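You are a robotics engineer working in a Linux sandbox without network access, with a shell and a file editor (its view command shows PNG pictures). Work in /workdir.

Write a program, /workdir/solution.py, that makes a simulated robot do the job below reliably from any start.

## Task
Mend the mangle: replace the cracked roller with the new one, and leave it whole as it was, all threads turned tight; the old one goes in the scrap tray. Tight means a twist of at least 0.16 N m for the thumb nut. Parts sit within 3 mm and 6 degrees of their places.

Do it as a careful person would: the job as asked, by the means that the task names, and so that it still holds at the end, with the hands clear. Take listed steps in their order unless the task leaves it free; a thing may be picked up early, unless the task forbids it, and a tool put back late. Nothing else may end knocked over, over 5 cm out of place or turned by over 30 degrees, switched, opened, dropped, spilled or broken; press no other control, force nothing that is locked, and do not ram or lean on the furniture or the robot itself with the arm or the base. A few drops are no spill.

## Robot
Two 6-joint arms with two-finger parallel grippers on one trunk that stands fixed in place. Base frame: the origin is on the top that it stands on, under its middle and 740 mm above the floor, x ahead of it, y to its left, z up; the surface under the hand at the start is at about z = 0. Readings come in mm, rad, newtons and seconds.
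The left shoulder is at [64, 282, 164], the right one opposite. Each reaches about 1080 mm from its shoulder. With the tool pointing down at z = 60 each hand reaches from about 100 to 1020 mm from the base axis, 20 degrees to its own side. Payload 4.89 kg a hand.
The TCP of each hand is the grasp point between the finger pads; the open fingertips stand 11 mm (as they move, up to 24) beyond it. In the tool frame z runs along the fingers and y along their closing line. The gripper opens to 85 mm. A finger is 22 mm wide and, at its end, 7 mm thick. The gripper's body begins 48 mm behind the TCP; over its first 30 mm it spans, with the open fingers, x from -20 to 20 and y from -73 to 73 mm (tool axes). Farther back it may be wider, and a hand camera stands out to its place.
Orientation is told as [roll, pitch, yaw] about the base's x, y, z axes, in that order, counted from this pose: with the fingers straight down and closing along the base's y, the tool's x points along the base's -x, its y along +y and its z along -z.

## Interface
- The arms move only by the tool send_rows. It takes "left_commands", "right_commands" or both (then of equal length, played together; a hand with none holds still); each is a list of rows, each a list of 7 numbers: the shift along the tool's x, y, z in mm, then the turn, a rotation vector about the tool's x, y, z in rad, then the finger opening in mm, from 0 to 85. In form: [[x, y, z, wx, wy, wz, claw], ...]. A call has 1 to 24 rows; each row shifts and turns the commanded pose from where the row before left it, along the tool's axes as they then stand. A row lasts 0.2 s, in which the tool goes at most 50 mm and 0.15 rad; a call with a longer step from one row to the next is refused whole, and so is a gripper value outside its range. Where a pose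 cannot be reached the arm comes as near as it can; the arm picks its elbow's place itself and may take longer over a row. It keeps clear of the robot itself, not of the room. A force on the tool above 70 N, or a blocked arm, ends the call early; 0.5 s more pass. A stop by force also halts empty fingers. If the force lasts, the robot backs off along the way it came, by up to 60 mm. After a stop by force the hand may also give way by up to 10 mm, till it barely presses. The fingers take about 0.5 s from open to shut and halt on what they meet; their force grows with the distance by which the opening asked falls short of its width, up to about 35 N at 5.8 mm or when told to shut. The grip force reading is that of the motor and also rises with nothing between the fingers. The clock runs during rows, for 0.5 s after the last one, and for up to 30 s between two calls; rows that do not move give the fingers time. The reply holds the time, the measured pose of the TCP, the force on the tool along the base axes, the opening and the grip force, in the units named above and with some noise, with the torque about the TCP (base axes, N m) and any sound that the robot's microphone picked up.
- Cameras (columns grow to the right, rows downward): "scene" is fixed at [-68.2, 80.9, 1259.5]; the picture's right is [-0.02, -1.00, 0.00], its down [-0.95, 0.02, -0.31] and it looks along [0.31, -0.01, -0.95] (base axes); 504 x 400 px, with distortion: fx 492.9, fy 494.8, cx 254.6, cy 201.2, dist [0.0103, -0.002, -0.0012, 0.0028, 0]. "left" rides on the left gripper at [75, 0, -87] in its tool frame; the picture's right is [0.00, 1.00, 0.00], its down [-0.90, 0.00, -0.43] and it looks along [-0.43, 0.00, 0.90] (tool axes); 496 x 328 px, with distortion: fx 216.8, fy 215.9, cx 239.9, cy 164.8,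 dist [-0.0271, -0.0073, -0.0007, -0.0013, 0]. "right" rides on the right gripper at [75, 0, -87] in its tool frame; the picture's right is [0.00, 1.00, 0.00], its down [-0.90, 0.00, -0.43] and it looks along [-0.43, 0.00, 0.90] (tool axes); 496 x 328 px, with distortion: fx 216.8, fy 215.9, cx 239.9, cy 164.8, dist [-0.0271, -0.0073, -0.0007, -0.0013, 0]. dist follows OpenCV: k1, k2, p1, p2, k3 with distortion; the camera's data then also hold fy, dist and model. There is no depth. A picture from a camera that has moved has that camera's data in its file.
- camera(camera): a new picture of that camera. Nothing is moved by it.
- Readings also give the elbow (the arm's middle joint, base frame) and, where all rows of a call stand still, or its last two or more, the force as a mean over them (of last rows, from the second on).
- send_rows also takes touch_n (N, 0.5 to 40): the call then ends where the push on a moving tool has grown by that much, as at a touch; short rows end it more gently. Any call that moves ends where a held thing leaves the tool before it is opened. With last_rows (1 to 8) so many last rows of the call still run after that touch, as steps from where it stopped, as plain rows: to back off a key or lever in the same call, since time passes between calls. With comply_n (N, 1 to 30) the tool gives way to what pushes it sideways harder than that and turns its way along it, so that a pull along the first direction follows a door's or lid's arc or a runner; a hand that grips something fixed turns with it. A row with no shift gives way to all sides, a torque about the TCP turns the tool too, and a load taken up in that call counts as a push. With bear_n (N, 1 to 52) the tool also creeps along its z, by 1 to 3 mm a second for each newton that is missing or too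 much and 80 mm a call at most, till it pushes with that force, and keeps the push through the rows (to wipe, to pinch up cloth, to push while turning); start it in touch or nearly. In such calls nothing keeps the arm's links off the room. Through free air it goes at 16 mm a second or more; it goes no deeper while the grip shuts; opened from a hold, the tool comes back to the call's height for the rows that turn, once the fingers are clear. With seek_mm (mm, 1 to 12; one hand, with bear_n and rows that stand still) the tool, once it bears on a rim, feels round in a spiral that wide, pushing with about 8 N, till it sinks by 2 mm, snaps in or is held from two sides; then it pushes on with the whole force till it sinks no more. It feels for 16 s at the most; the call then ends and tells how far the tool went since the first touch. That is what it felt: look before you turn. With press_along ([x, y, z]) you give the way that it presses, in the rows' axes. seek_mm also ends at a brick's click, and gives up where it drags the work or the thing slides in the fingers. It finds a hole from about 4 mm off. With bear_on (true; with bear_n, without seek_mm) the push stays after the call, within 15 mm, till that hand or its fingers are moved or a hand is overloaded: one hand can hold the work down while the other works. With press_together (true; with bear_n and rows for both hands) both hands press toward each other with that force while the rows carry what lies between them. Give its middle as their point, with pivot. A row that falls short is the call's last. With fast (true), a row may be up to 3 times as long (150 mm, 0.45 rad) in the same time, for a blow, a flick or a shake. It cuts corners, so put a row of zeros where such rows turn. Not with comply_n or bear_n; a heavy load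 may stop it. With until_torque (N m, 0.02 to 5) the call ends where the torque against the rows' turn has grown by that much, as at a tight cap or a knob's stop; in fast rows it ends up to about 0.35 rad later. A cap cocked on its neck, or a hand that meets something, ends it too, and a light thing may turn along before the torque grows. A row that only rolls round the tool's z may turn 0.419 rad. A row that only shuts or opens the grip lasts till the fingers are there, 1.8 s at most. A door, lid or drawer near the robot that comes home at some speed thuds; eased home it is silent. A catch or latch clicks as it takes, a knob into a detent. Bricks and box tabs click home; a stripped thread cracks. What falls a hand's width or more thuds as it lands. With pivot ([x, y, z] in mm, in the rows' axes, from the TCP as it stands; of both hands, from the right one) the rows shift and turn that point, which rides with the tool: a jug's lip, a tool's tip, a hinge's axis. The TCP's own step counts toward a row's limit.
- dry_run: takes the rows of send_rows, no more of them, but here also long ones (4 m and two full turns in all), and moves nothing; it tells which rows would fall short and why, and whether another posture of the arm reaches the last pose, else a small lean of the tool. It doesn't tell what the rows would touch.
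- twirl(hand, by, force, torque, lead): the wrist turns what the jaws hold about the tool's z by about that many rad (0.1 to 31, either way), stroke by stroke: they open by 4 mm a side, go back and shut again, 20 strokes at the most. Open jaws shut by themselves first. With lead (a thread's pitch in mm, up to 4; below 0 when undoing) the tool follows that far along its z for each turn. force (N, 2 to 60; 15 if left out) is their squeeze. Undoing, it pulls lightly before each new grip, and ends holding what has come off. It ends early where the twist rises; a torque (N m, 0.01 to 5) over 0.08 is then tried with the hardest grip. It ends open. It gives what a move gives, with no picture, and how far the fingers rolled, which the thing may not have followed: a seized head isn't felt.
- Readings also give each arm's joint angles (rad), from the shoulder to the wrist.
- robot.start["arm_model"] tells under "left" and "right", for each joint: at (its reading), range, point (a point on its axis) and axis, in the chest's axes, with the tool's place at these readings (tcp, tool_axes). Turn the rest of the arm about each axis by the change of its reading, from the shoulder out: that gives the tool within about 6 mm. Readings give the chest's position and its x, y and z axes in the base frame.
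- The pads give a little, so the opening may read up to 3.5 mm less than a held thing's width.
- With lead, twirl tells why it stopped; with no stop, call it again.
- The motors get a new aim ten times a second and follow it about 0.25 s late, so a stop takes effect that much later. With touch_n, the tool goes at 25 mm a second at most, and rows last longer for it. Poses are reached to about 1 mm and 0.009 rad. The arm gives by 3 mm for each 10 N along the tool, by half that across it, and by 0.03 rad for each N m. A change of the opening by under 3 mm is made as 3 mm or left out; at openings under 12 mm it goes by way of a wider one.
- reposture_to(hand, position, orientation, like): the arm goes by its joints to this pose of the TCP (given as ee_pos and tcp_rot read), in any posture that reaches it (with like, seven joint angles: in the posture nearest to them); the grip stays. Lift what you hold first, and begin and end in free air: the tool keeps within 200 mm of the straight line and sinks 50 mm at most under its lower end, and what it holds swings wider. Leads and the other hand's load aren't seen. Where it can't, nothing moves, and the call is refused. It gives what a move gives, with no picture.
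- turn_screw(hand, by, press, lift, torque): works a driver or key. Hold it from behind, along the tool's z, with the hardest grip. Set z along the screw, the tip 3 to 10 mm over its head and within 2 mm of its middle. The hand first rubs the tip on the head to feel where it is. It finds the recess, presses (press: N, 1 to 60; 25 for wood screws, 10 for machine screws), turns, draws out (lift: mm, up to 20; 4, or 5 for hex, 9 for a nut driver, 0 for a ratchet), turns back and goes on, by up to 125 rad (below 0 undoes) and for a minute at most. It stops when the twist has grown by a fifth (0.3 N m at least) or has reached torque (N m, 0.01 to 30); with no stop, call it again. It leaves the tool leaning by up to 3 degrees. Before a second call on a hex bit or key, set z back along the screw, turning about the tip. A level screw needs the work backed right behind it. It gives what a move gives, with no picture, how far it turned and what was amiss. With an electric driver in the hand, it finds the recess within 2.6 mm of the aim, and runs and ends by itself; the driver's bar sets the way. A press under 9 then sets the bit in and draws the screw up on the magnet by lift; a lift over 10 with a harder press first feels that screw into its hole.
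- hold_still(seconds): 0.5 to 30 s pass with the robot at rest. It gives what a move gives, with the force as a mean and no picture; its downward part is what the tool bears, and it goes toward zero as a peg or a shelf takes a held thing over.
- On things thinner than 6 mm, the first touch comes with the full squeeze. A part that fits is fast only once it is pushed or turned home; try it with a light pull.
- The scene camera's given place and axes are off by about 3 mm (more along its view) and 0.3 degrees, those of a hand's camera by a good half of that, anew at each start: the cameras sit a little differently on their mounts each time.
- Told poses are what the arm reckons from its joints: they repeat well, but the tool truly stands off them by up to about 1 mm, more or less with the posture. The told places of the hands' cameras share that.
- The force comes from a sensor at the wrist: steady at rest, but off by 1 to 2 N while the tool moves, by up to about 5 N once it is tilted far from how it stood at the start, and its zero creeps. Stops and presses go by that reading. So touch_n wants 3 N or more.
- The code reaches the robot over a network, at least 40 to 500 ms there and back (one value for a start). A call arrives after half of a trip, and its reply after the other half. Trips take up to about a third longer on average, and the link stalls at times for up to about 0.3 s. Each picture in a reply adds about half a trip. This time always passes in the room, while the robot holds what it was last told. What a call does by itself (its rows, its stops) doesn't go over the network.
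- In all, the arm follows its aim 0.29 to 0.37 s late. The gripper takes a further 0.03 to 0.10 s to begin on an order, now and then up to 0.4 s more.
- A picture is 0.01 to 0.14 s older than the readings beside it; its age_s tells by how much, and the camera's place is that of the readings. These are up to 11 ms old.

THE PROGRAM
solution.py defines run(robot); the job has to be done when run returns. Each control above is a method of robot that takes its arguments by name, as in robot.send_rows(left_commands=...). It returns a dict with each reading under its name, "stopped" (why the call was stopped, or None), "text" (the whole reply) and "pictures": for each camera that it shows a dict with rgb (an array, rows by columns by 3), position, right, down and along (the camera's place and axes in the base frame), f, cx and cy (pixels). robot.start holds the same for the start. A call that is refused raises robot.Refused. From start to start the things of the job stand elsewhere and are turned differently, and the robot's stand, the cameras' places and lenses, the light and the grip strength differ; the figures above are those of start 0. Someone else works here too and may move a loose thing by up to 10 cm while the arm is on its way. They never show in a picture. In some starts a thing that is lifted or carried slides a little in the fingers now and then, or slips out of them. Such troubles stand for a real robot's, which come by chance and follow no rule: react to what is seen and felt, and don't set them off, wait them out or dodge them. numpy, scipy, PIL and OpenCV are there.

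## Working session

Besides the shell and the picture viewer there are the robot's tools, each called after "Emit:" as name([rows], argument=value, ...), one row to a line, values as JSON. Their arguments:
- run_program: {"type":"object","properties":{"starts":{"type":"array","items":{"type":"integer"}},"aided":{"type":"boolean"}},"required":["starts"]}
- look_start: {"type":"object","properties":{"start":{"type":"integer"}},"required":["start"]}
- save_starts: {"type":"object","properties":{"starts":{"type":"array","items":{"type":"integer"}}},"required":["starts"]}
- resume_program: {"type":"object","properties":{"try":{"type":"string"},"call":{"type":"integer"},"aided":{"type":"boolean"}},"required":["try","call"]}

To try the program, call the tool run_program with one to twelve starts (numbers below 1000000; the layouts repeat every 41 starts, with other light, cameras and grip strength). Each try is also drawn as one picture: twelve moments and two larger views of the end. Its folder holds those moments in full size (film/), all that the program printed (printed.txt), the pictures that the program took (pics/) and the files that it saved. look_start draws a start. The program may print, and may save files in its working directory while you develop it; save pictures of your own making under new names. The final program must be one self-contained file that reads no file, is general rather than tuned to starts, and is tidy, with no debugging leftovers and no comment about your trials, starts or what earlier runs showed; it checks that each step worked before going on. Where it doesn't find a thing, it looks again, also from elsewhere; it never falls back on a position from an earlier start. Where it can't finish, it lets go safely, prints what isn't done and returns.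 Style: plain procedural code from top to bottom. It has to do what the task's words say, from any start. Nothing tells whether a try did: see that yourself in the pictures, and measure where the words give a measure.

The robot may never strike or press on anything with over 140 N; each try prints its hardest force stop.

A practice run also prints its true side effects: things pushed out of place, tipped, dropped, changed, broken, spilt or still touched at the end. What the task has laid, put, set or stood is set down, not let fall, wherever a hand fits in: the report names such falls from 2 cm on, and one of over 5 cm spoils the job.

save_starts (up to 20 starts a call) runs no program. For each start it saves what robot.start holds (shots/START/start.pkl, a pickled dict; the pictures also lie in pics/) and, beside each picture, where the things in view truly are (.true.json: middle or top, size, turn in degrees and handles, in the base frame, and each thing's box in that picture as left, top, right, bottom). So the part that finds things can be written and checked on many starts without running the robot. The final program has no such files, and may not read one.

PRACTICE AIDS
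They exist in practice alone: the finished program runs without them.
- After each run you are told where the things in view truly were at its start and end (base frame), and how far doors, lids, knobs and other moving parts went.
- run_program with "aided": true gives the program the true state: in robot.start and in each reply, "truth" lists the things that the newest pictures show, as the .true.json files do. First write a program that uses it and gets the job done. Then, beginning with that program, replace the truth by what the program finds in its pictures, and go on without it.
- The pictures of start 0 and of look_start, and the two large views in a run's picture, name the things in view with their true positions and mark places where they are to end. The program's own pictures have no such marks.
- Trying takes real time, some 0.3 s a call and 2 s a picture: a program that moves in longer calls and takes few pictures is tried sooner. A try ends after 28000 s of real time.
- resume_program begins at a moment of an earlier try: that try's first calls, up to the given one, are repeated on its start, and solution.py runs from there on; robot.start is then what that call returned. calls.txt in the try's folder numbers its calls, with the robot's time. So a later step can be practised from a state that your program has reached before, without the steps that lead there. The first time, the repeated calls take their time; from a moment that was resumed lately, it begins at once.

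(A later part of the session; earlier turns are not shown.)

View /workdir/runs/055_start610022/film.png

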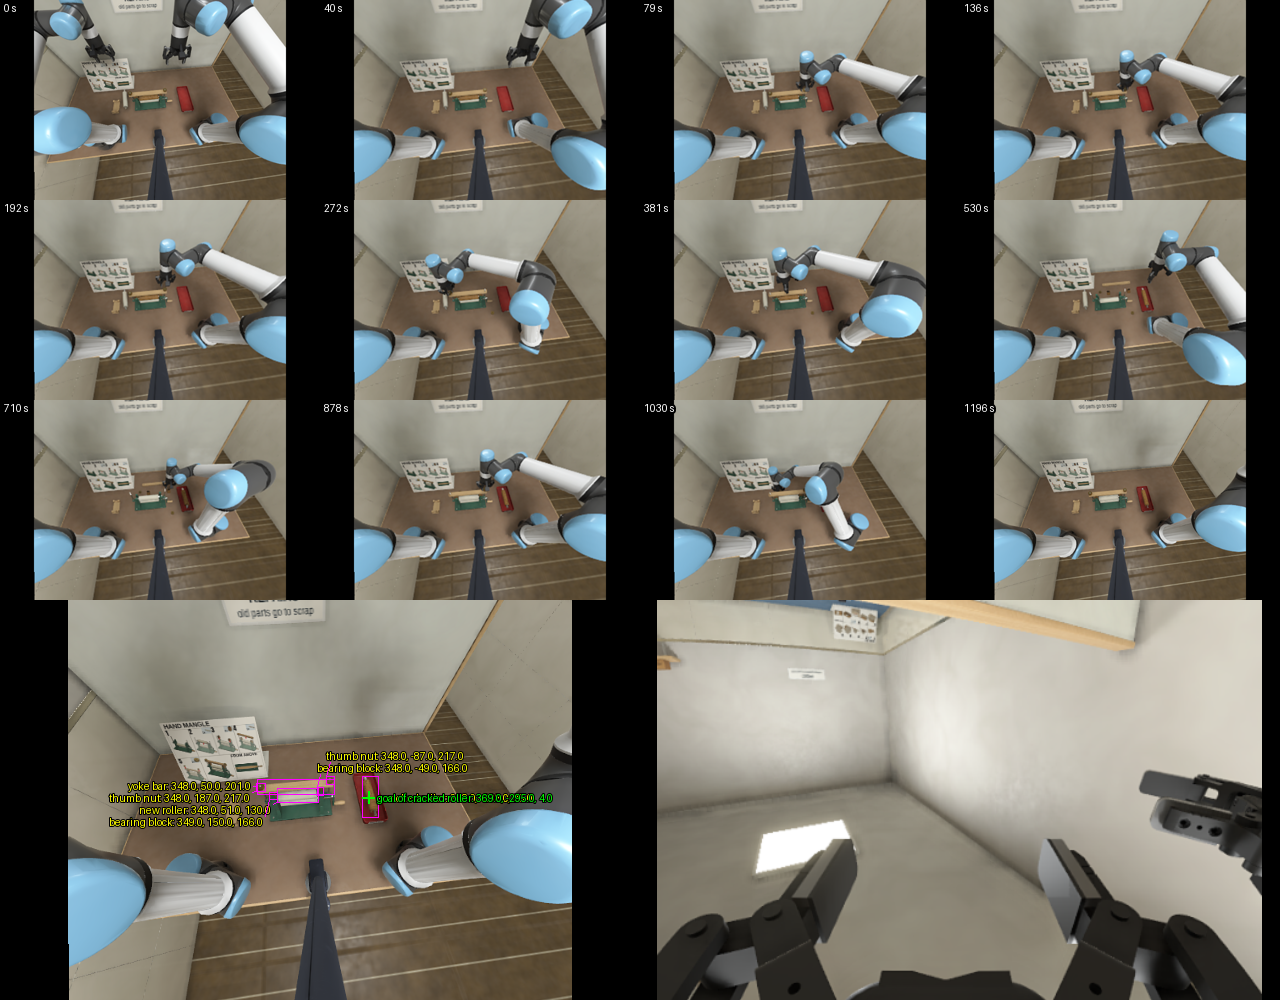

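Emit:
run_program(starts=[620010,620011,620013,620014,620016,620017,620018,620020,620021,620023,620024,620025])

```text
start 620010: the program ran to its end; ended at 1405 s after 623 calls; force stops 0; side effects: none; picture: runs/056_start620010/film.png
truly, at the start (base frame, mm): new roller middle [371.0, 235.0, 21.0], turned -174.0 degrees; bearing block middle [298.0, 100.0, 166.0], turned -90.0 degrees; bearing block middle [298.0, -100.0, 166.0], turned -90.0 degrees; yoke bar middle [297.0, 0.0, 201.0], turned -90.0 degrees; thumb nut middle [298.0, 137.0, 217.0], turned -90.0 degrees; thumb nut middle [298.0, -137.0, 217.0], turned -90.0 degrees; cracked roller middle [299.0, 0.0, 130.0], turned -90.0 degrees; scrap top [318.0, -345.0, 4.0], turned -90.0 degrees; cranked lower roller middle [298.0, -19.0, 84.0], turned to 0.0 degrees (shut 0.0, open 360.0)
truly, at the end (base frame, mm): new roller middle [298.0, 1.0, 130.0], turned -90.0 degrees; bearing block middle [297.0, 101.0, 166.0], turned -90.0 degrees; bearing block middle [297.0, -100.0, 166.0], turned -90.0 degrees; yoke bar middle [299.0, 1.0, 201.0], turned -90.0 degrees; thumb nut middle [298.0, 137.0, 217.0], turned -69.0 degrees; thumb nut middle [298.0, -137.0, 217.0], turned 66.0 degrees; cracked roller middle [319.0, -349.0, 25.0], turned -180.0 degrees; scrap top [318.0, -345.0, 4.0], turned -90.0 degrees
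truly, parts that move: cranked lower roller turns from 0 (shut) to 360 (open) degrees: 0 at the start, -0.6 to 0 on the way, -0.6 at the end
the right nut is tight at 0.63 N m
the left nut is tight at 0.63 N m
The mangle is mended.

start 620011: the program ran to its end; ended at 1085 s after 481 calls; force stops 0; side effects: none; picture: runs/056_start620011/film.png
truly, at the start (base frame, mm): new roller middle [209.0, 173.0, 21.0], turned 87.0 degrees; bearing block middle [298.0, 150.0, 166.0], turned -90.0 degrees; bearing block middle [298.0, -50.0, 166.0], turned -90.0 degrees; yoke bar middle [297.0, 50.0, 201.0], turned -90.0 degrees; thumb nut middle [298.0, 187.0, 217.0], turned -90.0 degrees; thumb nut middle [298.0, -87.0, 217.0], turned -90.0 degrees; cracked roller middle [299.0, 50.0, 130.0], turned -90.0 degrees; scrap top [318.0, -295.0, 4.0], turned -90.0 degrees; cranked lower roller middle [298.0, 31.0, 84.0], turned to 0.0 degrees (shut 0.0, open 360.0)
truly, at the end (base frame, mm): new roller middle [299.0, 51.0, 130.0], turned -90.0 degrees; bearing block middle [297.0, 150.0, 166.0], turned -90.0 degrees; bearing block middle [297.0, -50.0, 166.0], turned -90.0 degrees; yoke bar middle [298.0, 50.0, 201.0], turned -90.0 degrees; thumb nut middle [298.0, 187.0, 217.0], turned 65.0 degrees; thumb nut middle [298.0, -87.0, 217.0], turned 42.0 degrees; cracked roller middle [316.0, -297.0, 25.0], turned 180.0 degrees
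truly, parts that move: cranked lower roller turns from 0 (shut) to 360 (open) degrees: 0 at the start, 0 to 0.1 on the way, 0.1 at the end
the right nut is tight at 0.51 N m
the left nut is tight at 0.52 N m
The mangle is mended.

start 620013: the program ran to its end; ended at 1106 s after 513 calls; force stops 0; side effects: none; picture: runs/056_start620013/film.png
truly, at the start (base frame, mm): new roller middle [284.0, 322.0, 21.0], turned -171.0 degrees; bearing block middle [348.0, 150.0, 166.0], turned -90.0 degrees; bearing block middle [348.0, -50.0, 166.0], turned -90.0 degrees; yoke bar middle [347.0, 50.0, 201.0], turned -90.0 degrees; thumb nut middle [348.0, 187.0, 217.0], turned -90.0 degrees; thumb nut middle [348.0, -87.0, 217.0], turned -90.0 degrees; cracked roller middle [349.0, 50.0, 130.0], turned -90.0 degrees; scrap top [368.0, -295.0, 4.0], turned -90.0 degrees; cranked lower roller middle [348.0, 31.0, 84.0], turned to 0.0 degrees (shut 0.0, open 360.0)
truly, at the end (base frame, mm): new roller middle [349.0, 51.0, 130.0], turned -90.0 degrees; bearing block middle [348.0, 150.0, 166.0], turned -90.0 degrees; bearing block middle [348.0, -50.0, 166.0], turned -90.0 degrees; yoke bar middle [347.0, 50.0, 201.0], turned -90.0 degrees; thumb nut middle [348.0, 187.0, 217.0], turned 65.0 degrees; thumb nut middle [348.0, -87.0, 217.0], turned 39.0 degrees; cracked roller middle [367.0, -292.0, 25.0], turned 179.0 degrees; scrap top [369.0, -295.0, 4.0], turned -90.0 degrees
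truly, parts that move: cranked lower roller turns from 0 (shut) to 360 (open) degrees: 0 at the start, -0.7 to 0 on the way, -0.7 at the end
the right nut is tight at 0.44 N m
the left nut is tight at 0.49 N m
The mangle is mended.

start 620014: the program ran to its end; ended at 969 s after 489 calls; force stops 0; side effects: none; picture: runs/056_start620014/film.png
truly, at the start (base frame, mm): new roller middle [370.0, 371.0, 21.0], turned 2.0 degrees; bearing block middle [348.0, 50.0, 166.0], turned -90.0 degrees; bearing block middle [348.0, -150.0, 166.0], turned -90.0 degrees; yoke bar middle [347.0, -50.0, 201.0], turned -90.0 degrees; thumb nut middle [348.0, 87.0, 217.0], turned -90.0 degrees; thumb nut middle [348.0, -187.0, 217.0], turned -90.0 degrees; cracked roller middle [349.0, -50.0, 130.0], turned -90.0 degrees; scrap top [368.0, -395.0, 4.0], turned -90.0 degrees; cranked lower roller middle [348.0, -69.0, 84.0], turned to 0.0 degrees (shut 0.0, open 360.0); mangle leaflet middle [630.0, 314.0, 133.0], turned -94.0 degrees
truly, at the end (base frame, mm): new roller middle [347.0, -49.0, 130.0], turned 90.0 degrees; bearing block middle [349.0, 50.0, 166.0], turned -90.0 degrees; yoke bar middle [349.0, -49.0, 201.0], turned -90.0 degrees; thumb nut middle [348.0, 87.0, 217.0], turned 55.0 degrees; cracked roller middle [368.0, -390.0, 25.0], turned 180.0 degrees; scrap top [368.0, -395.0, 4.0], turned -90.0 degrees
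truly, parts that move: cranked lower roller turns from 0 (shut) to 360 (open) degrees: 0 at the start, -0.6 to 0 on the way, -0.6 at the end
the right nut is tight at 0.62 N m
the left nut is tight at 0.47 N m
The mangle is mended.

start 620016: the program ran to its end; ended at 988 s after 464 calls; force stops 0; side effects: none; picture: runs/056_start620016/film.png
truly, at the start (base frame, mm): new roller middle [232.0, 152.0, 21.0], turned 5.0 degrees; bearing block middle [298.0, 50.0, 166.0], turned -90.0 degrees; bearing block middle [298.0, -150.0, 166.0], turned -90.0 degrees; yoke bar middle [297.0, -50.0, 201.0], turned -90.0 degrees; thumb nut middle [298.0, 87.0, 217.0], turned -90.0 degrees; thumb nut middle [298.0, -187.0, 217.0], turned -90.0 degrees; cracked roller middle [299.0, -50.0, 130.0], turned -90.0 degrees; scrap top [318.0, -395.0, 4.0], turned -90.0 degrees; mangle leaflet middle [540.0, 202.0, 133.0], turned -93.0 degrees; cranked lower roller middle [298.0, -69.0, 84.0], turned to 0.0 degrees (shut 0.0, open 360.0)
truly, at the end (base frame, mm): new roller middle [298.0, -49.0, 130.0], turned -90.0 degrees; bearing block middle [299.0, 50.0, 166.0], turned -90.0 degrees; bearing block middle [299.0, -150.0, 166.0], turned -90.0 degrees; yoke bar middle [298.0, -49.0, 201.0], turned -90.0 degrees; thumb nut middle [298.0, 87.0, 217.0], turned 67.0 degrees; thumb nut middle [298.0, -187.0, 217.0], turned 66.0 degrees; cracked roller middle [318.0, -400.0, 25.0], turned -1.0 degrees; scrap top [318.0, -395.0, 4.0], turned -90.0 degrees
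truly, parts that move: cranked lower roller turns from 0 (shut) to 360 (open) degrees: 0 at the start, -0.5 to 0 on the way, -0.5 at the end
the right nut is tight at 0.51 N m
the left nut is tight at 0.48 N m
The mangle is mended.

start 620017: the program ran to its end; ended at 1213 s after 575 calls; force stops 0; side effects: none; picture: runs/056_start620017/film.png
truly, at the start (base frame, mm): new roller middle [204.0, 167.0, 21.0], turned -127.0 degrees; bearing block middle [298.0, 100.0, 166.0], turned -90.0 degrees; bearing block middle [298.0, -100.0, 166.0], turned -90.0 degrees; yoke bar middle [297.0, 0.0, 201.0], turned -90.0 degrees; thumb nut middle [298.0, 137.0, 217.0], turned -90.0 degrees; thumb nut middle [298.0, -137.0, 217.0], turned -90.0 degrees; cracked roller middle [299.0, 0.0, 130.0], turned -90.0 degrees; scrap top [318.0, -345.0, 4.0], turned -90.0 degrees
truly, at the end (base frame, mm): new roller middle [298.0, 0.0, 130.0], turned -90.0 degrees; bearing block middle [298.0, 100.0, 166.0], turned -90.0 degrees; bearing block middle [298.0, -100.0, 166.0], turned 90.0 degrees; yoke bar middle [298.0, 1.0, 201.0], turned -90.0 degrees; thumb nut middle [298.0, 137.0, 217.0], turned -83.0 degrees; thumb nut middle [298.0, -137.0, 217.0], turned 66.0 degrees; cracked roller middle [321.0, -349.0, 25.0], turned -180.0 degrees; scrap top [319.0, -345.0, 4.0], turned -90.0 degrees
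truly, parts that move: cranked lower roller turns from 0 (shut) to 360 (open) degrees: 0 at the start, 0 to 0.3 on the way, 0.3 at the end
the right nut is tight at 0.56 N m
the left nut is tight at 0.67 N m
The mangle is mended.

start 620018: the program ran to its end; ended at 903 s after 467 calls; force stops 0; side effects: none; picture: runs/056_start620018/film.png
truly, at the start (base frame, mm): new roller middle [512.0, 250.0, 21.0], turned 106.0 degrees; bearing block middle [348.0, 150.0, 166.0], turned -90.0 degrees; bearing block middle [348.0, -50.0, 166.0], turned -90.0 degrees; yoke bar middle [348.0, 50.0, 201.0], turned -90.0 degrees; thumb nut middle [348.0, 187.0, 217.0], turned -90.0 degrees; thumb nut middle [348.0, -87.0, 217.0], turned -90.0 degrees; cracked roller middle [348.0, 50.0, 130.0], turned -90.0 degrees; scrap top [368.0, -295.0, 4.0], turned -90.0 degrees; cranked lower roller middle [348.0, 31.0, 84.0], turned to 0.0 degrees (shut 0.0, open 360.0)
truly, at the end (base frame, mm): new roller middle [349.0, 51.0, 130.0], turned -90.0 degrees; bearing block middle [347.0, 150.0, 166.0], turned -90.0 degrees; bearing block middle [348.0, -49.0, 166.0], turned -90.0 degrees; yoke bar middle [348.0, 50.0, 201.0], turned -90.0 degrees; thumb nut middle [348.0, 187.0, 217.0], turned 66.0 degrees; thumb nut middle [348.0, -87.0, 217.0], turned 32.0 degrees; cracked roller middle [368.0, -291.0, 25.0], turned -180.0 degrees; scrap top [368.0, -295.0, 4.0], turned -90.0 degrees
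truly, parts that move: cranked lower roller turns from 0 (shut) to 360 (open) degrees: 0 at the start, -0.6 to 0 on the way, -0.6 at the end
the right nut is tight at 0.55 N m
the left nut is tight at 0.43 N m
The mangle is mended.

start 620020: the program ran to its end; ended at 1110 s after 516 calls; force stops 0; side effects: none; picture: runs/056_start620020/film.png
truly, at the start (base frame, mm): new roller middle [293.0, 12.0, 21.0], turned 17.0 degrees; bearing block middle [348.0, -150.0, 166.0], turned -90.0 degrees; bearing block middle [348.0, -350.0, 166.0], turned -90.0 degrees; yoke bar middle [348.0, -251.0, 201.0], turned -90.0 degrees; thumb nut middle [348.0, -113.0, 217.0], turned -90.0 degrees; thumb nut middle [348.0, -387.0, 217.0], turned -90.0 degrees; cracked roller middle [348.0, -249.0, 130.0], turned -90.0 degrees; scrap top [368.0, -595.0, 4.0], turned -90.0 degrees; scrap tray middle [368.0, -595.0, 15.0], turned -90.0 degrees
truly, at the end (base frame, mm): new roller middle [349.0, -251.0, 130.0], turned -90.0 degrees; bearing block middle [347.0, -151.0, 166.0], turned -90.0 degrees; bearing block middle [347.0, -351.0, 166.0], turned -90.0 degrees; yoke bar middle [348.0, -251.0, 201.0], turned -90.0 degrees; thumb nut middle [348.0, -113.0, 217.0], turned 66.0 degrees; thumb nut middle [348.0, -387.0, 217.0], turned -83.0 degrees; cracked roller middle [370.0, -590.0, 25.0], turned 180.0 degrees; scrap top [368.0, -595.0, 4.0], turned -90.0 degrees
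truly, parts that move: cranked lower roller turns from 0 (shut) to 360 (open) degrees: -12.3 at the start, -12.3 to -12.1 on the way, -12.1 at the end
the right nut is tight at 0.60 N m
the left nut is tight at 0.43 N m
The mangle is mended.

start 620021: the program ran to its end; ended at 941 s after 502 calls; force stops 0; side effects: none; picture: runs/056_start620021/film.png
truly, at the start (base frame, mm): new roller middle [387.0, 258.0, 21.0], turned -4.0 degrees; bearing block middle [348.0, 150.0, 166.0], turned -90.0 degrees; bearing block middle [348.0, -50.0, 166.0], turned -90.0 degrees; yoke bar middle [347.0, 50.0, 201.0], turned -90.0 degrees; thumb nut middle [348.0, 187.0, 217.0], turned -90.0 degrees; thumb nut middle [348.0, -87.0, 217.0], turned -90.0 degrees; cracked roller middle [349.0, 50.0, 130.0], turned -90.0 degrees; scrap top [368.0, -295.0, 4.0], turned -90.0 degrees; cranked lower roller middle [348.0, 31.0, 84.0], turned to 0.0 degrees (shut 0.0, open 360.0)
truly, at the end (base frame, mm): new roller middle [347.0, 50.0, 130.0], turned 90.0 degrees; bearing block middle [348.0, 150.0, 166.0], turned -90.0 degrees; bearing block middle [348.0, -49.0, 166.0], turned -90.0 degrees; yoke bar middle [347.0, 50.0, 201.0], turned -90.0 degrees; thumb nut middle [348.0, 187.0, 217.0], turned -114.0 degrees; thumb nut middle [348.0, -87.0, 217.0], turned -115.0 degrees; cracked roller middle [368.0, -298.0, 25.0], turned 180.0 degrees; scrap top [368.0, -295.0, 4.0], turned -90.0 degrees
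truly, parts that move: cranked lower roller turns from 0 (shut) to 360 (open) degrees: 0 at the start, 0 to 0.1 on the way, 0 at the end
the right nut is tight at 0.58 N m
the left nut is tight at 0.47 N m
The mangle is mended.

start 620023: the program ran to its end; ended at 1042 s after 478 calls; force stops 0; side effects: none; picture: runs/056_start620023/film.png
truly, at the start (base frame, mm): new roller middle [323.0, 283.0, 21.0], turned 9.0 degrees; bearing block middle [348.0, 150.0, 166.0], turned -90.0 degrees; bearing block middle [348.0, -50.0, 166.0], turned -90.0 degrees; yoke bar middle [347.0, 50.0, 201.0], turned -90.0 degrees; thumb nut middle [348.0, 187.0, 217.0], turned -90.0 degrees; thumb nut middle [348.0, -87.0, 217.0], turned -90.0 degrees; cracked roller middle [349.0, 50.0, 130.0], turned -90.0 degrees; scrap top [368.0, -295.0, 4.0], turned -90.0 degrees; cranked lower roller middle [348.0, 31.0, 84.0], turned to 0.0 degrees (shut 0.0, open 360.0)
truly, at the end (base frame, mm): new roller middle [347.0, 51.0, 130.0], turned 90.0 degrees; bearing block middle [349.0, 150.0, 166.0], turned -90.0 degrees; bearing block middle [349.0, -50.0, 166.0], turned -90.0 degrees; yoke bar middle [348.0, 50.0, 201.0], turned -90.0 degrees; thumb nut middle [348.0, 187.0, 217.0], turned 66.0 degrees; thumb nut middle [348.0, -87.0, 217.0], turned -144.0 degrees; cracked roller middle [368.0, -299.0, 25.0], turned 180.0 degrees; scrap top [368.0, -295.0, 4.0], turned -90.0 degrees
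truly, parts that move: cranked lower roller turns from 0 (shut) to 360 (open) degrees: 0 at the start, 0 to 0.3 on the way, 0.1 at the end
the right nut is tight at 0.58 N m
the left nut is tight at 0.62 N m
The mangle is mended.

start 620024: the program ran to its end; ended at 987 s after 485 calls; force stops 0; side effects: none; picture: runs/056_start620024/film.png
truly, at the start (base frame, mm): new roller middle [271.0, 258.0, 21.0], turned 174.0 degrees; bearing block middle [348.0, 150.0, 166.0], turned -90.0 degrees; bearing block middle [348.0, -50.0, 166.0], turned -90.0 degrees; yoke bar middle [347.0, 50.0, 201.0], turned -90.0 degrees; thumb nut middle [348.0, 187.0, 217.0], turned -90.0 degrees; thumb nut middle [348.0, -87.0, 217.0], turned -90.0 degrees; cracked roller middle [349.0, 50.0, 130.0], turned -90.0 degrees; scrap top [368.0, -295.0, 4.0], turned -90.0 degrees; mangle leaflet middle [582.0, 395.0, 133.0], turned -96.0 degrees; roller cradle middle [358.0, 380.0, 13.0], turned 0.0 degrees; cranked lower roller middle [348.0, 31.0, 84.0], turned to 0.0 degrees (shut 0.0, open 360.0)
truly, at the end (base frame, mm): new roller middle [347.0, 51.0, 130.0], turned -90.0 degrees; bearing block middle [349.0, 149.0, 166.0], turned -90.0 degrees; bearing block middle [349.0, -50.0, 166.0], turned -90.0 degrees; yoke bar middle [348.0, 51.0, 201.0], turned -90.0 degrees; thumb nut middle [348.0, 187.0, 217.0], turned -102.0 degrees; thumb nut middle [348.0, -87.0, 217.0], turned 65.0 degrees; cracked roller middle [368.0, -297.0, 25.0], turned -179.0 degrees; scrap top [368.0, -295.0, 4.0], turned -90.0 degrees
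truly, parts that move: cranked lower roller turns from 0 (shut) to 360 (open) degrees: 0 at the start, 0 to 0.3 on the way, 0.3 at the end
the right nut is tight at 0.62 N m
the left nut is tight at 0.69 N m
The mangle is mended.

start 620025: the program ran to its end; ended at 1235 s after 565 calls; force stops 0; side effects: none; picture: runs/056_start620025/film.png
truly, at the start (base frame, mm): new roller middle [344.0, 265.0, 21.0], turned 155.0 degrees; bearing block middle [348.0, 150.0, 166.0], turned -90.0 degrees; bearing block middle [348.0, -50.0, 166.0], turned -90.0 degrees; yoke bar middle [347.0, 50.0, 201.0], turned -90.0 degrees; thumb nut middle [348.0, 187.0, 217.0], turned -90.0 degrees; thumb nut middle [348.0, -87.0, 217.0], turned -90.0 degrees; cracked roller middle [349.0, 50.0, 130.0], turned -90.0 degrees; scrap top [368.0, -295.0, 4.0], turned -90.0 degrees; cranked lower roller middle [348.0, 31.0, 84.0], turned to 0.0 degrees (shut 0.0, open 360.0)
truly, at the end (base frame, mm): new roller middle [348.0, 50.0, 130.0], turned -90.0 degrees; bearing block middle [348.0, 150.0, 166.0], turned -90.0 degrees; bearing block middle [348.0, -50.0, 166.0], turned -90.0 degrees; yoke bar middle [348.0, 50.0, 201.0], turned -90.0 degrees; thumb nut middle [348.0, 187.0, 217.0], turned -69.0 degrees; thumb nut middle [348.0, -87.0, 217.0], turned 32.0 degrees; cracked roller middle [368.0, -292.0, 25.0], turned 178.0 degrees
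truly, parts that move: cranked lower roller turns from 0 (shut) to 360 (open) degrees: 0 at the start, -0.5 to 0 on the way, -0.5 at the end
the right nut is tight at 0.45 N m
the left nut is tight at 0.70 N m
The mangle is mended.
```

```bash
cd /workdir; md5sum solution.py dev/old/v29/final.py; ls runs | tail -40; grep -c hold_still runs/056_*/calls.txt; grep -c hold_still runs/055_*/calls.txt
```

```text
16e6568be38c96557b493e9402bcfa0b  solution.py
16e6568be38c96557b493e9402bcfa0b  dev/old/v29/final.py
053_start700108
053_start700109
053_start700110
053_start700111
054_start700112
054_start700113
054_start700114
054_start700115
054_start700116
054_start700117
054_start700118
054_start700119
054_start700120
054_start700121
054_start700122
054_start700123
055_start610001
055_start610004
055_start610008
055_start610011
055_start610015
055_start610018
055_start610022
055_start610025
055_start610029
055_start610032
055_start610036
055_start610039
056_start620010
056_start620011
056_start620013
056_start620014
056_start620016
056_start620017
056_start620018
056_start620020
056_start620021
056_start620023
056_start620024
056_start620025
runs/056_start620010/calls.txt:3
runs/056_start620011/calls.txt:0
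runs/056_start620013/calls.txt:1
runs/056_start620014/calls.txt:0
runs/056_start620016/calls.txt:0
runs/056_start620017/calls.txt:2
runs/056_start620018/calls.txt:0
runs/056_start620020/calls.txt:0
runs/056_start620021/calls.txt:0
runs/056_start620023/calls.txt:0
runs/056_start620024/calls.txt:0
runs/056_start620025/calls.txt:1
runs/055_start610001/calls.txt:0
runs/055_start610004/calls.txt:0
runs/055_start610008/calls.txt:2
runs/055_start610011/calls.txt:0
runs/055_start610015/calls.txt:0
runs/055_start610018/calls.txt:0
runs/055_start610022/calls.txt:0
runs/055_start610025/calls.txt:0
runs/055_start610029/calls.txt:1
runs/055_start610032/calls.txt:0
runs/055_start610036/calls.txt:0
runs/055_start610039/calls.txt:0
```

```bash
cd /workdir; for d in runs/056_*; do echo "== $d"; ls $d; cat $d/printed.txt | tail -30; done
```

```text
== runs/056_start620010
calls.txt
film
film.png
pics
printed.txt
solution.py
the right nut is tight at 0.63 N m
the left nut is tight at 0.63 N m
The mangle is mended.
== runs/056_start620011
calls.txt
film
film.png
pics
printed.txt
solution.py
the right nut is tight at 0.51 N m
the left nut is tight at 0.52 N m
The mangle is mended.
== runs/056_start620013
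calls.txt
film
film.png
pics
printed.txt
solution.py
the right nut is tight at 0.44 N m
the left nut is tight at 0.49 N m
The mangle is mended.
== runs/056_start620014
calls.txt
film
film.png
pics
printed.txt
solution.py
the right nut is tight at 0.62 N m
the left nut is tight at 0.47 N m
The mangle is mended.
== runs/056_start620016
calls.txt
film
film.png
pics
printed.txt
solution.py
the right nut is tight at 0.51 N m
the left nut is tight at 0.48 N m
The mangle is mended.
== runs/056_start620017
calls.txt
film
film.png
pics
printed.txt
solution.py
the right nut is tight at 0.56 N m
the left nut is tight at 0.67 N m
The mangle is mended.
== runs/056_start620018
calls.txt
film
film.png
pics
printed.txt
solution.py
the right nut is tight at 0.55 N m
the left nut is tight at 0.43 N m
The mangle is mended.
== runs/056_start620020
calls.txt
film
film.png
pics
printed.txt
solution.py
the right nut is tight at 0.60 N m
the left nut is tight at 0.43 N m
The mangle is mended.
== runs/056_start620021
calls.txt
film
film.png
pics
printed.txt
solution.py
the right nut is tight at 0.58 N m
the left nut is tight at 0.47 N m
The mangle is mended.
== runs/056_start620023
calls.txt
film
film.png
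pics
printed.txt
solution.py
the right nut is tight at 0.58 N m
the left nut is tight at 0.62 N m
The mangle is mended.
== runs/056_start620024
calls.txt
film
film.png
pics
printed.txt
solution.py
the right nut is tight at 0.62 N m
the left nut is tight at 0.69 N m
The mangle is mended.
== runs/056_start620025
calls.txt
film
film.png
pics
printed.txt
solution.py
the right nut is tight at 0.45 N m
the left nut is tight at 0.70 N m
The mangle is mended.
```

```bash
cd /workdir; grep -n -B8 -A8 hold_still solution.py | head -80; for s in 620010 620013 620017 620025; do echo "== $s"; grep -n -B2 -A1 hold_still runs/056_start$s/calls.txt | cut -c1-220; done; ls runs/056_start620014/film runs/056_start620017/film
```

```text
1450-    load, world['load'] = world['load'], None
1451-    thing, hand = load['thing'], load['hand']
1452-    p, R = measured(hand)
1453-    centre, seat = p + R @ load['offset'], thing['seat'][0]
1454-    if not is_long(thing) and apart(centre, seat) < 60 and centre[2] > seat[2] - 10:
1455-        thing.update(at='seat', pose=thing['seat'])
1456-    else:
1457-        thing.update(at=None, pose=(centre, R @ load['turn']))
1458:    world['robot'].hold_still(seconds=4)
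1459-    set_jaw(hand, load['jaw'])
1460-    move(hand, p - 30 * R[:, 2], step=15)
1461-
1462-
1463-def lies_in_tray(roller):
1464-    (p, R), (centre, axes) = roller['pose'], world['tray']['pose']
1465-    ends = (np.array([p - 110 * R[:, 0], p + 110 * R[:, 0]]) - centre) @ axes
1466-    return (np.abs(ends) < (138, 50, 20)).all()
== 620010
142-142 347.2 s send_rows
143-143 349.2 s send_rows
144:144 354.1 s hold_still
145-145 355.9 s send_rows
--
510-510 1148.0 s send_rows
511-511 1150.6 s send_rows
512:512 1155.5 s hold_still
513-513 1157.3 s send_rows
--
539-539 1208.2 s send_rows
540-540 1210.0 s send_rows
541:541 1214.9 s hold_still
542-542 1216.8 s send_rows
== 620013
250-250 562.5 s send_rows
251-251 565.4 s send_rows
252:252 570.2 s hold_still
253-253 571.9 s send_rows
== 620017
163-163 383.7 s send_rows
164-164 387.4 s send_rows
165:165 392.3 s hold_still
166-166 394.0 s send_rows
--
381-381 797.4 s send_rows
382-382 799.7 s send_rows
383:383 804.6 s hold_still
384-384 806.3 s send_rows
== 620025
140-140 324.3 s send_rows
141-141 327.6 s send_rows
142:142 332.4 s hold_still
143-143 334.2 s send_rows
runs/056_start620014/film:
00_0s.png
01_38s.png
02_76s.png
03_113s.png
04_161s.png
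05_227s.png
06_317s.png
07_437s.png
08_608s.png
09_715s.png
10_839s.png
11_969s.png

runs/056_start620017/film:
00_0s.png
01_38s.png
02_91s.png
03_133s.png
04_189s.png
05_267s.png
06_421s.png
07_579s.png
08_716s.png
09_845s.png
10_1044s.png
11_1213s.png
```

View /workdir/runs/056_start620014/film.png

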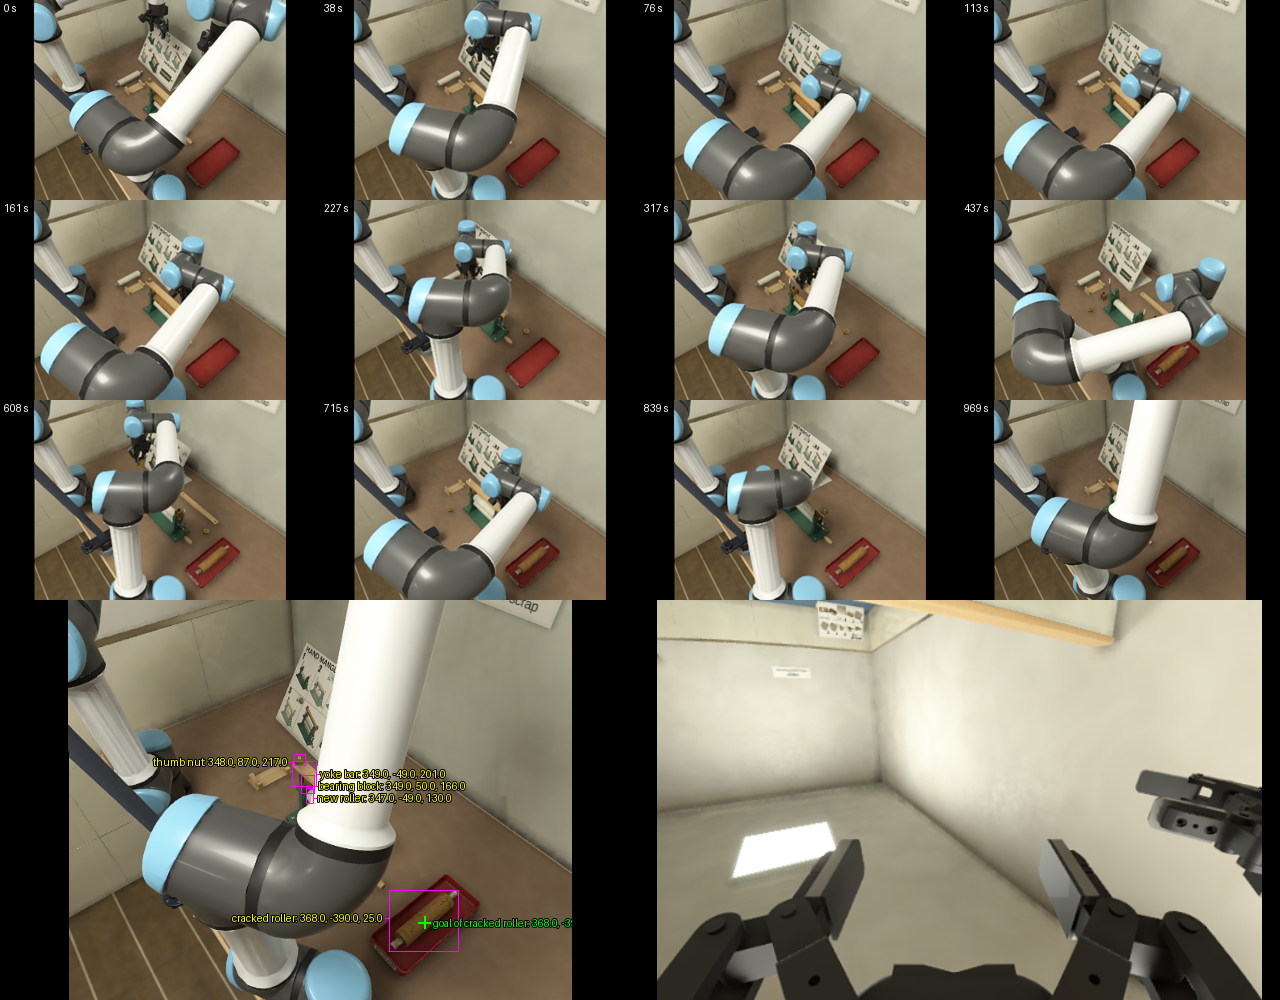

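View /workdir/runs/056_start620017/film.png

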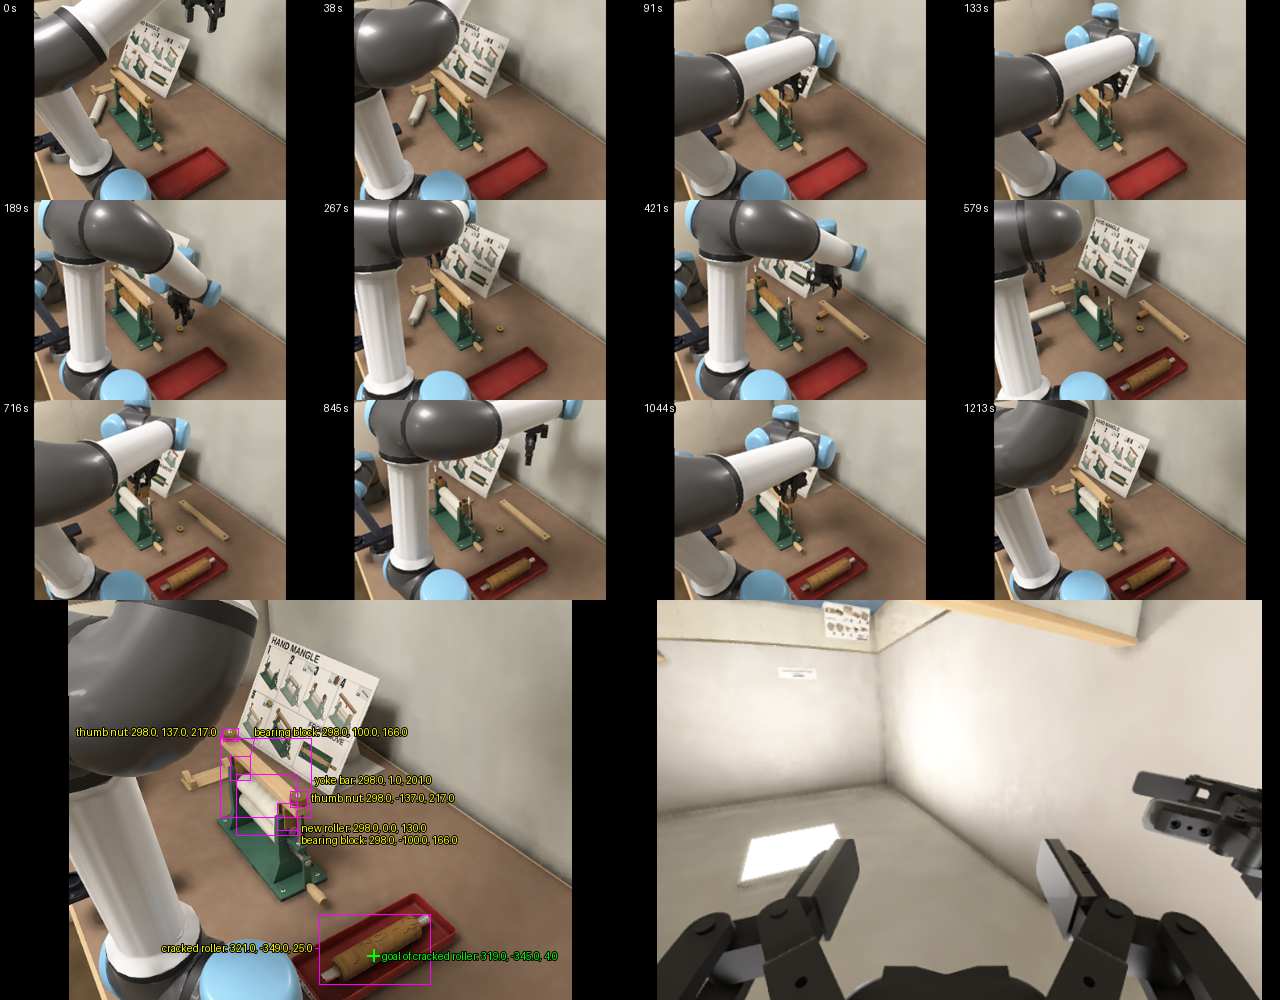

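```bash
cd /workdir; ls runs/056_start620014/pics | grep png | tail -8; python3 - <<'E'
from PIL import Image
import glob
fs=sorted(glob.glob('/workdir/runs/056_start620014/pics/*.png'))[-6:]
W=Image.new('RGB',(3*504,2*400))
for i,f in enumerate(fs):
    W.paste(Image.open(f).convert('RGB'),((i%3)*504,(i//3)*400))
W.save('/tmp/last620014.png')
E
```

```text
377_right.png
382_right.png
391_right.png
396_right.png
407_right.png
470_right.png
475_right.png
485_right.png
```

View /tmp/last620014.png

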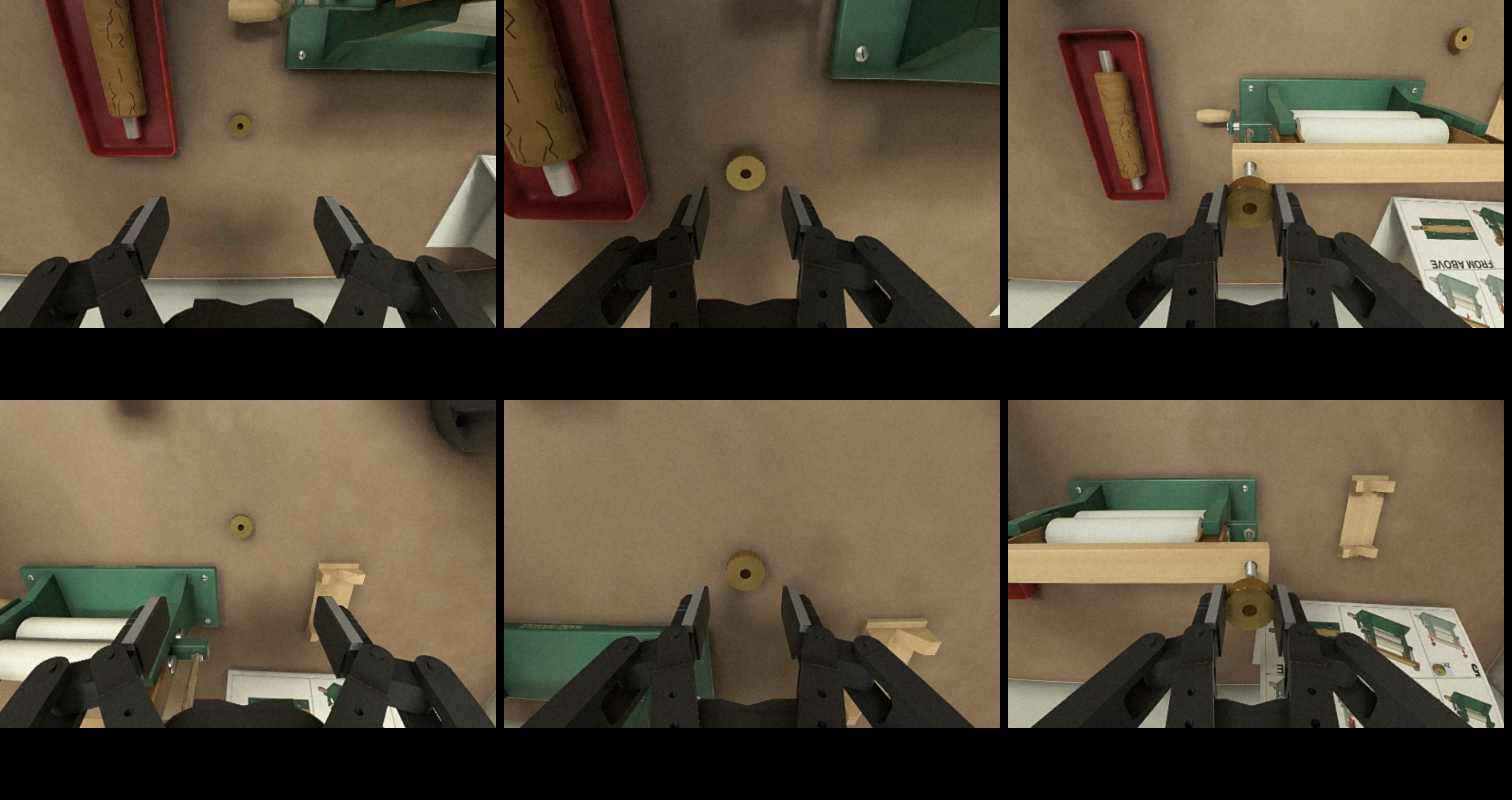

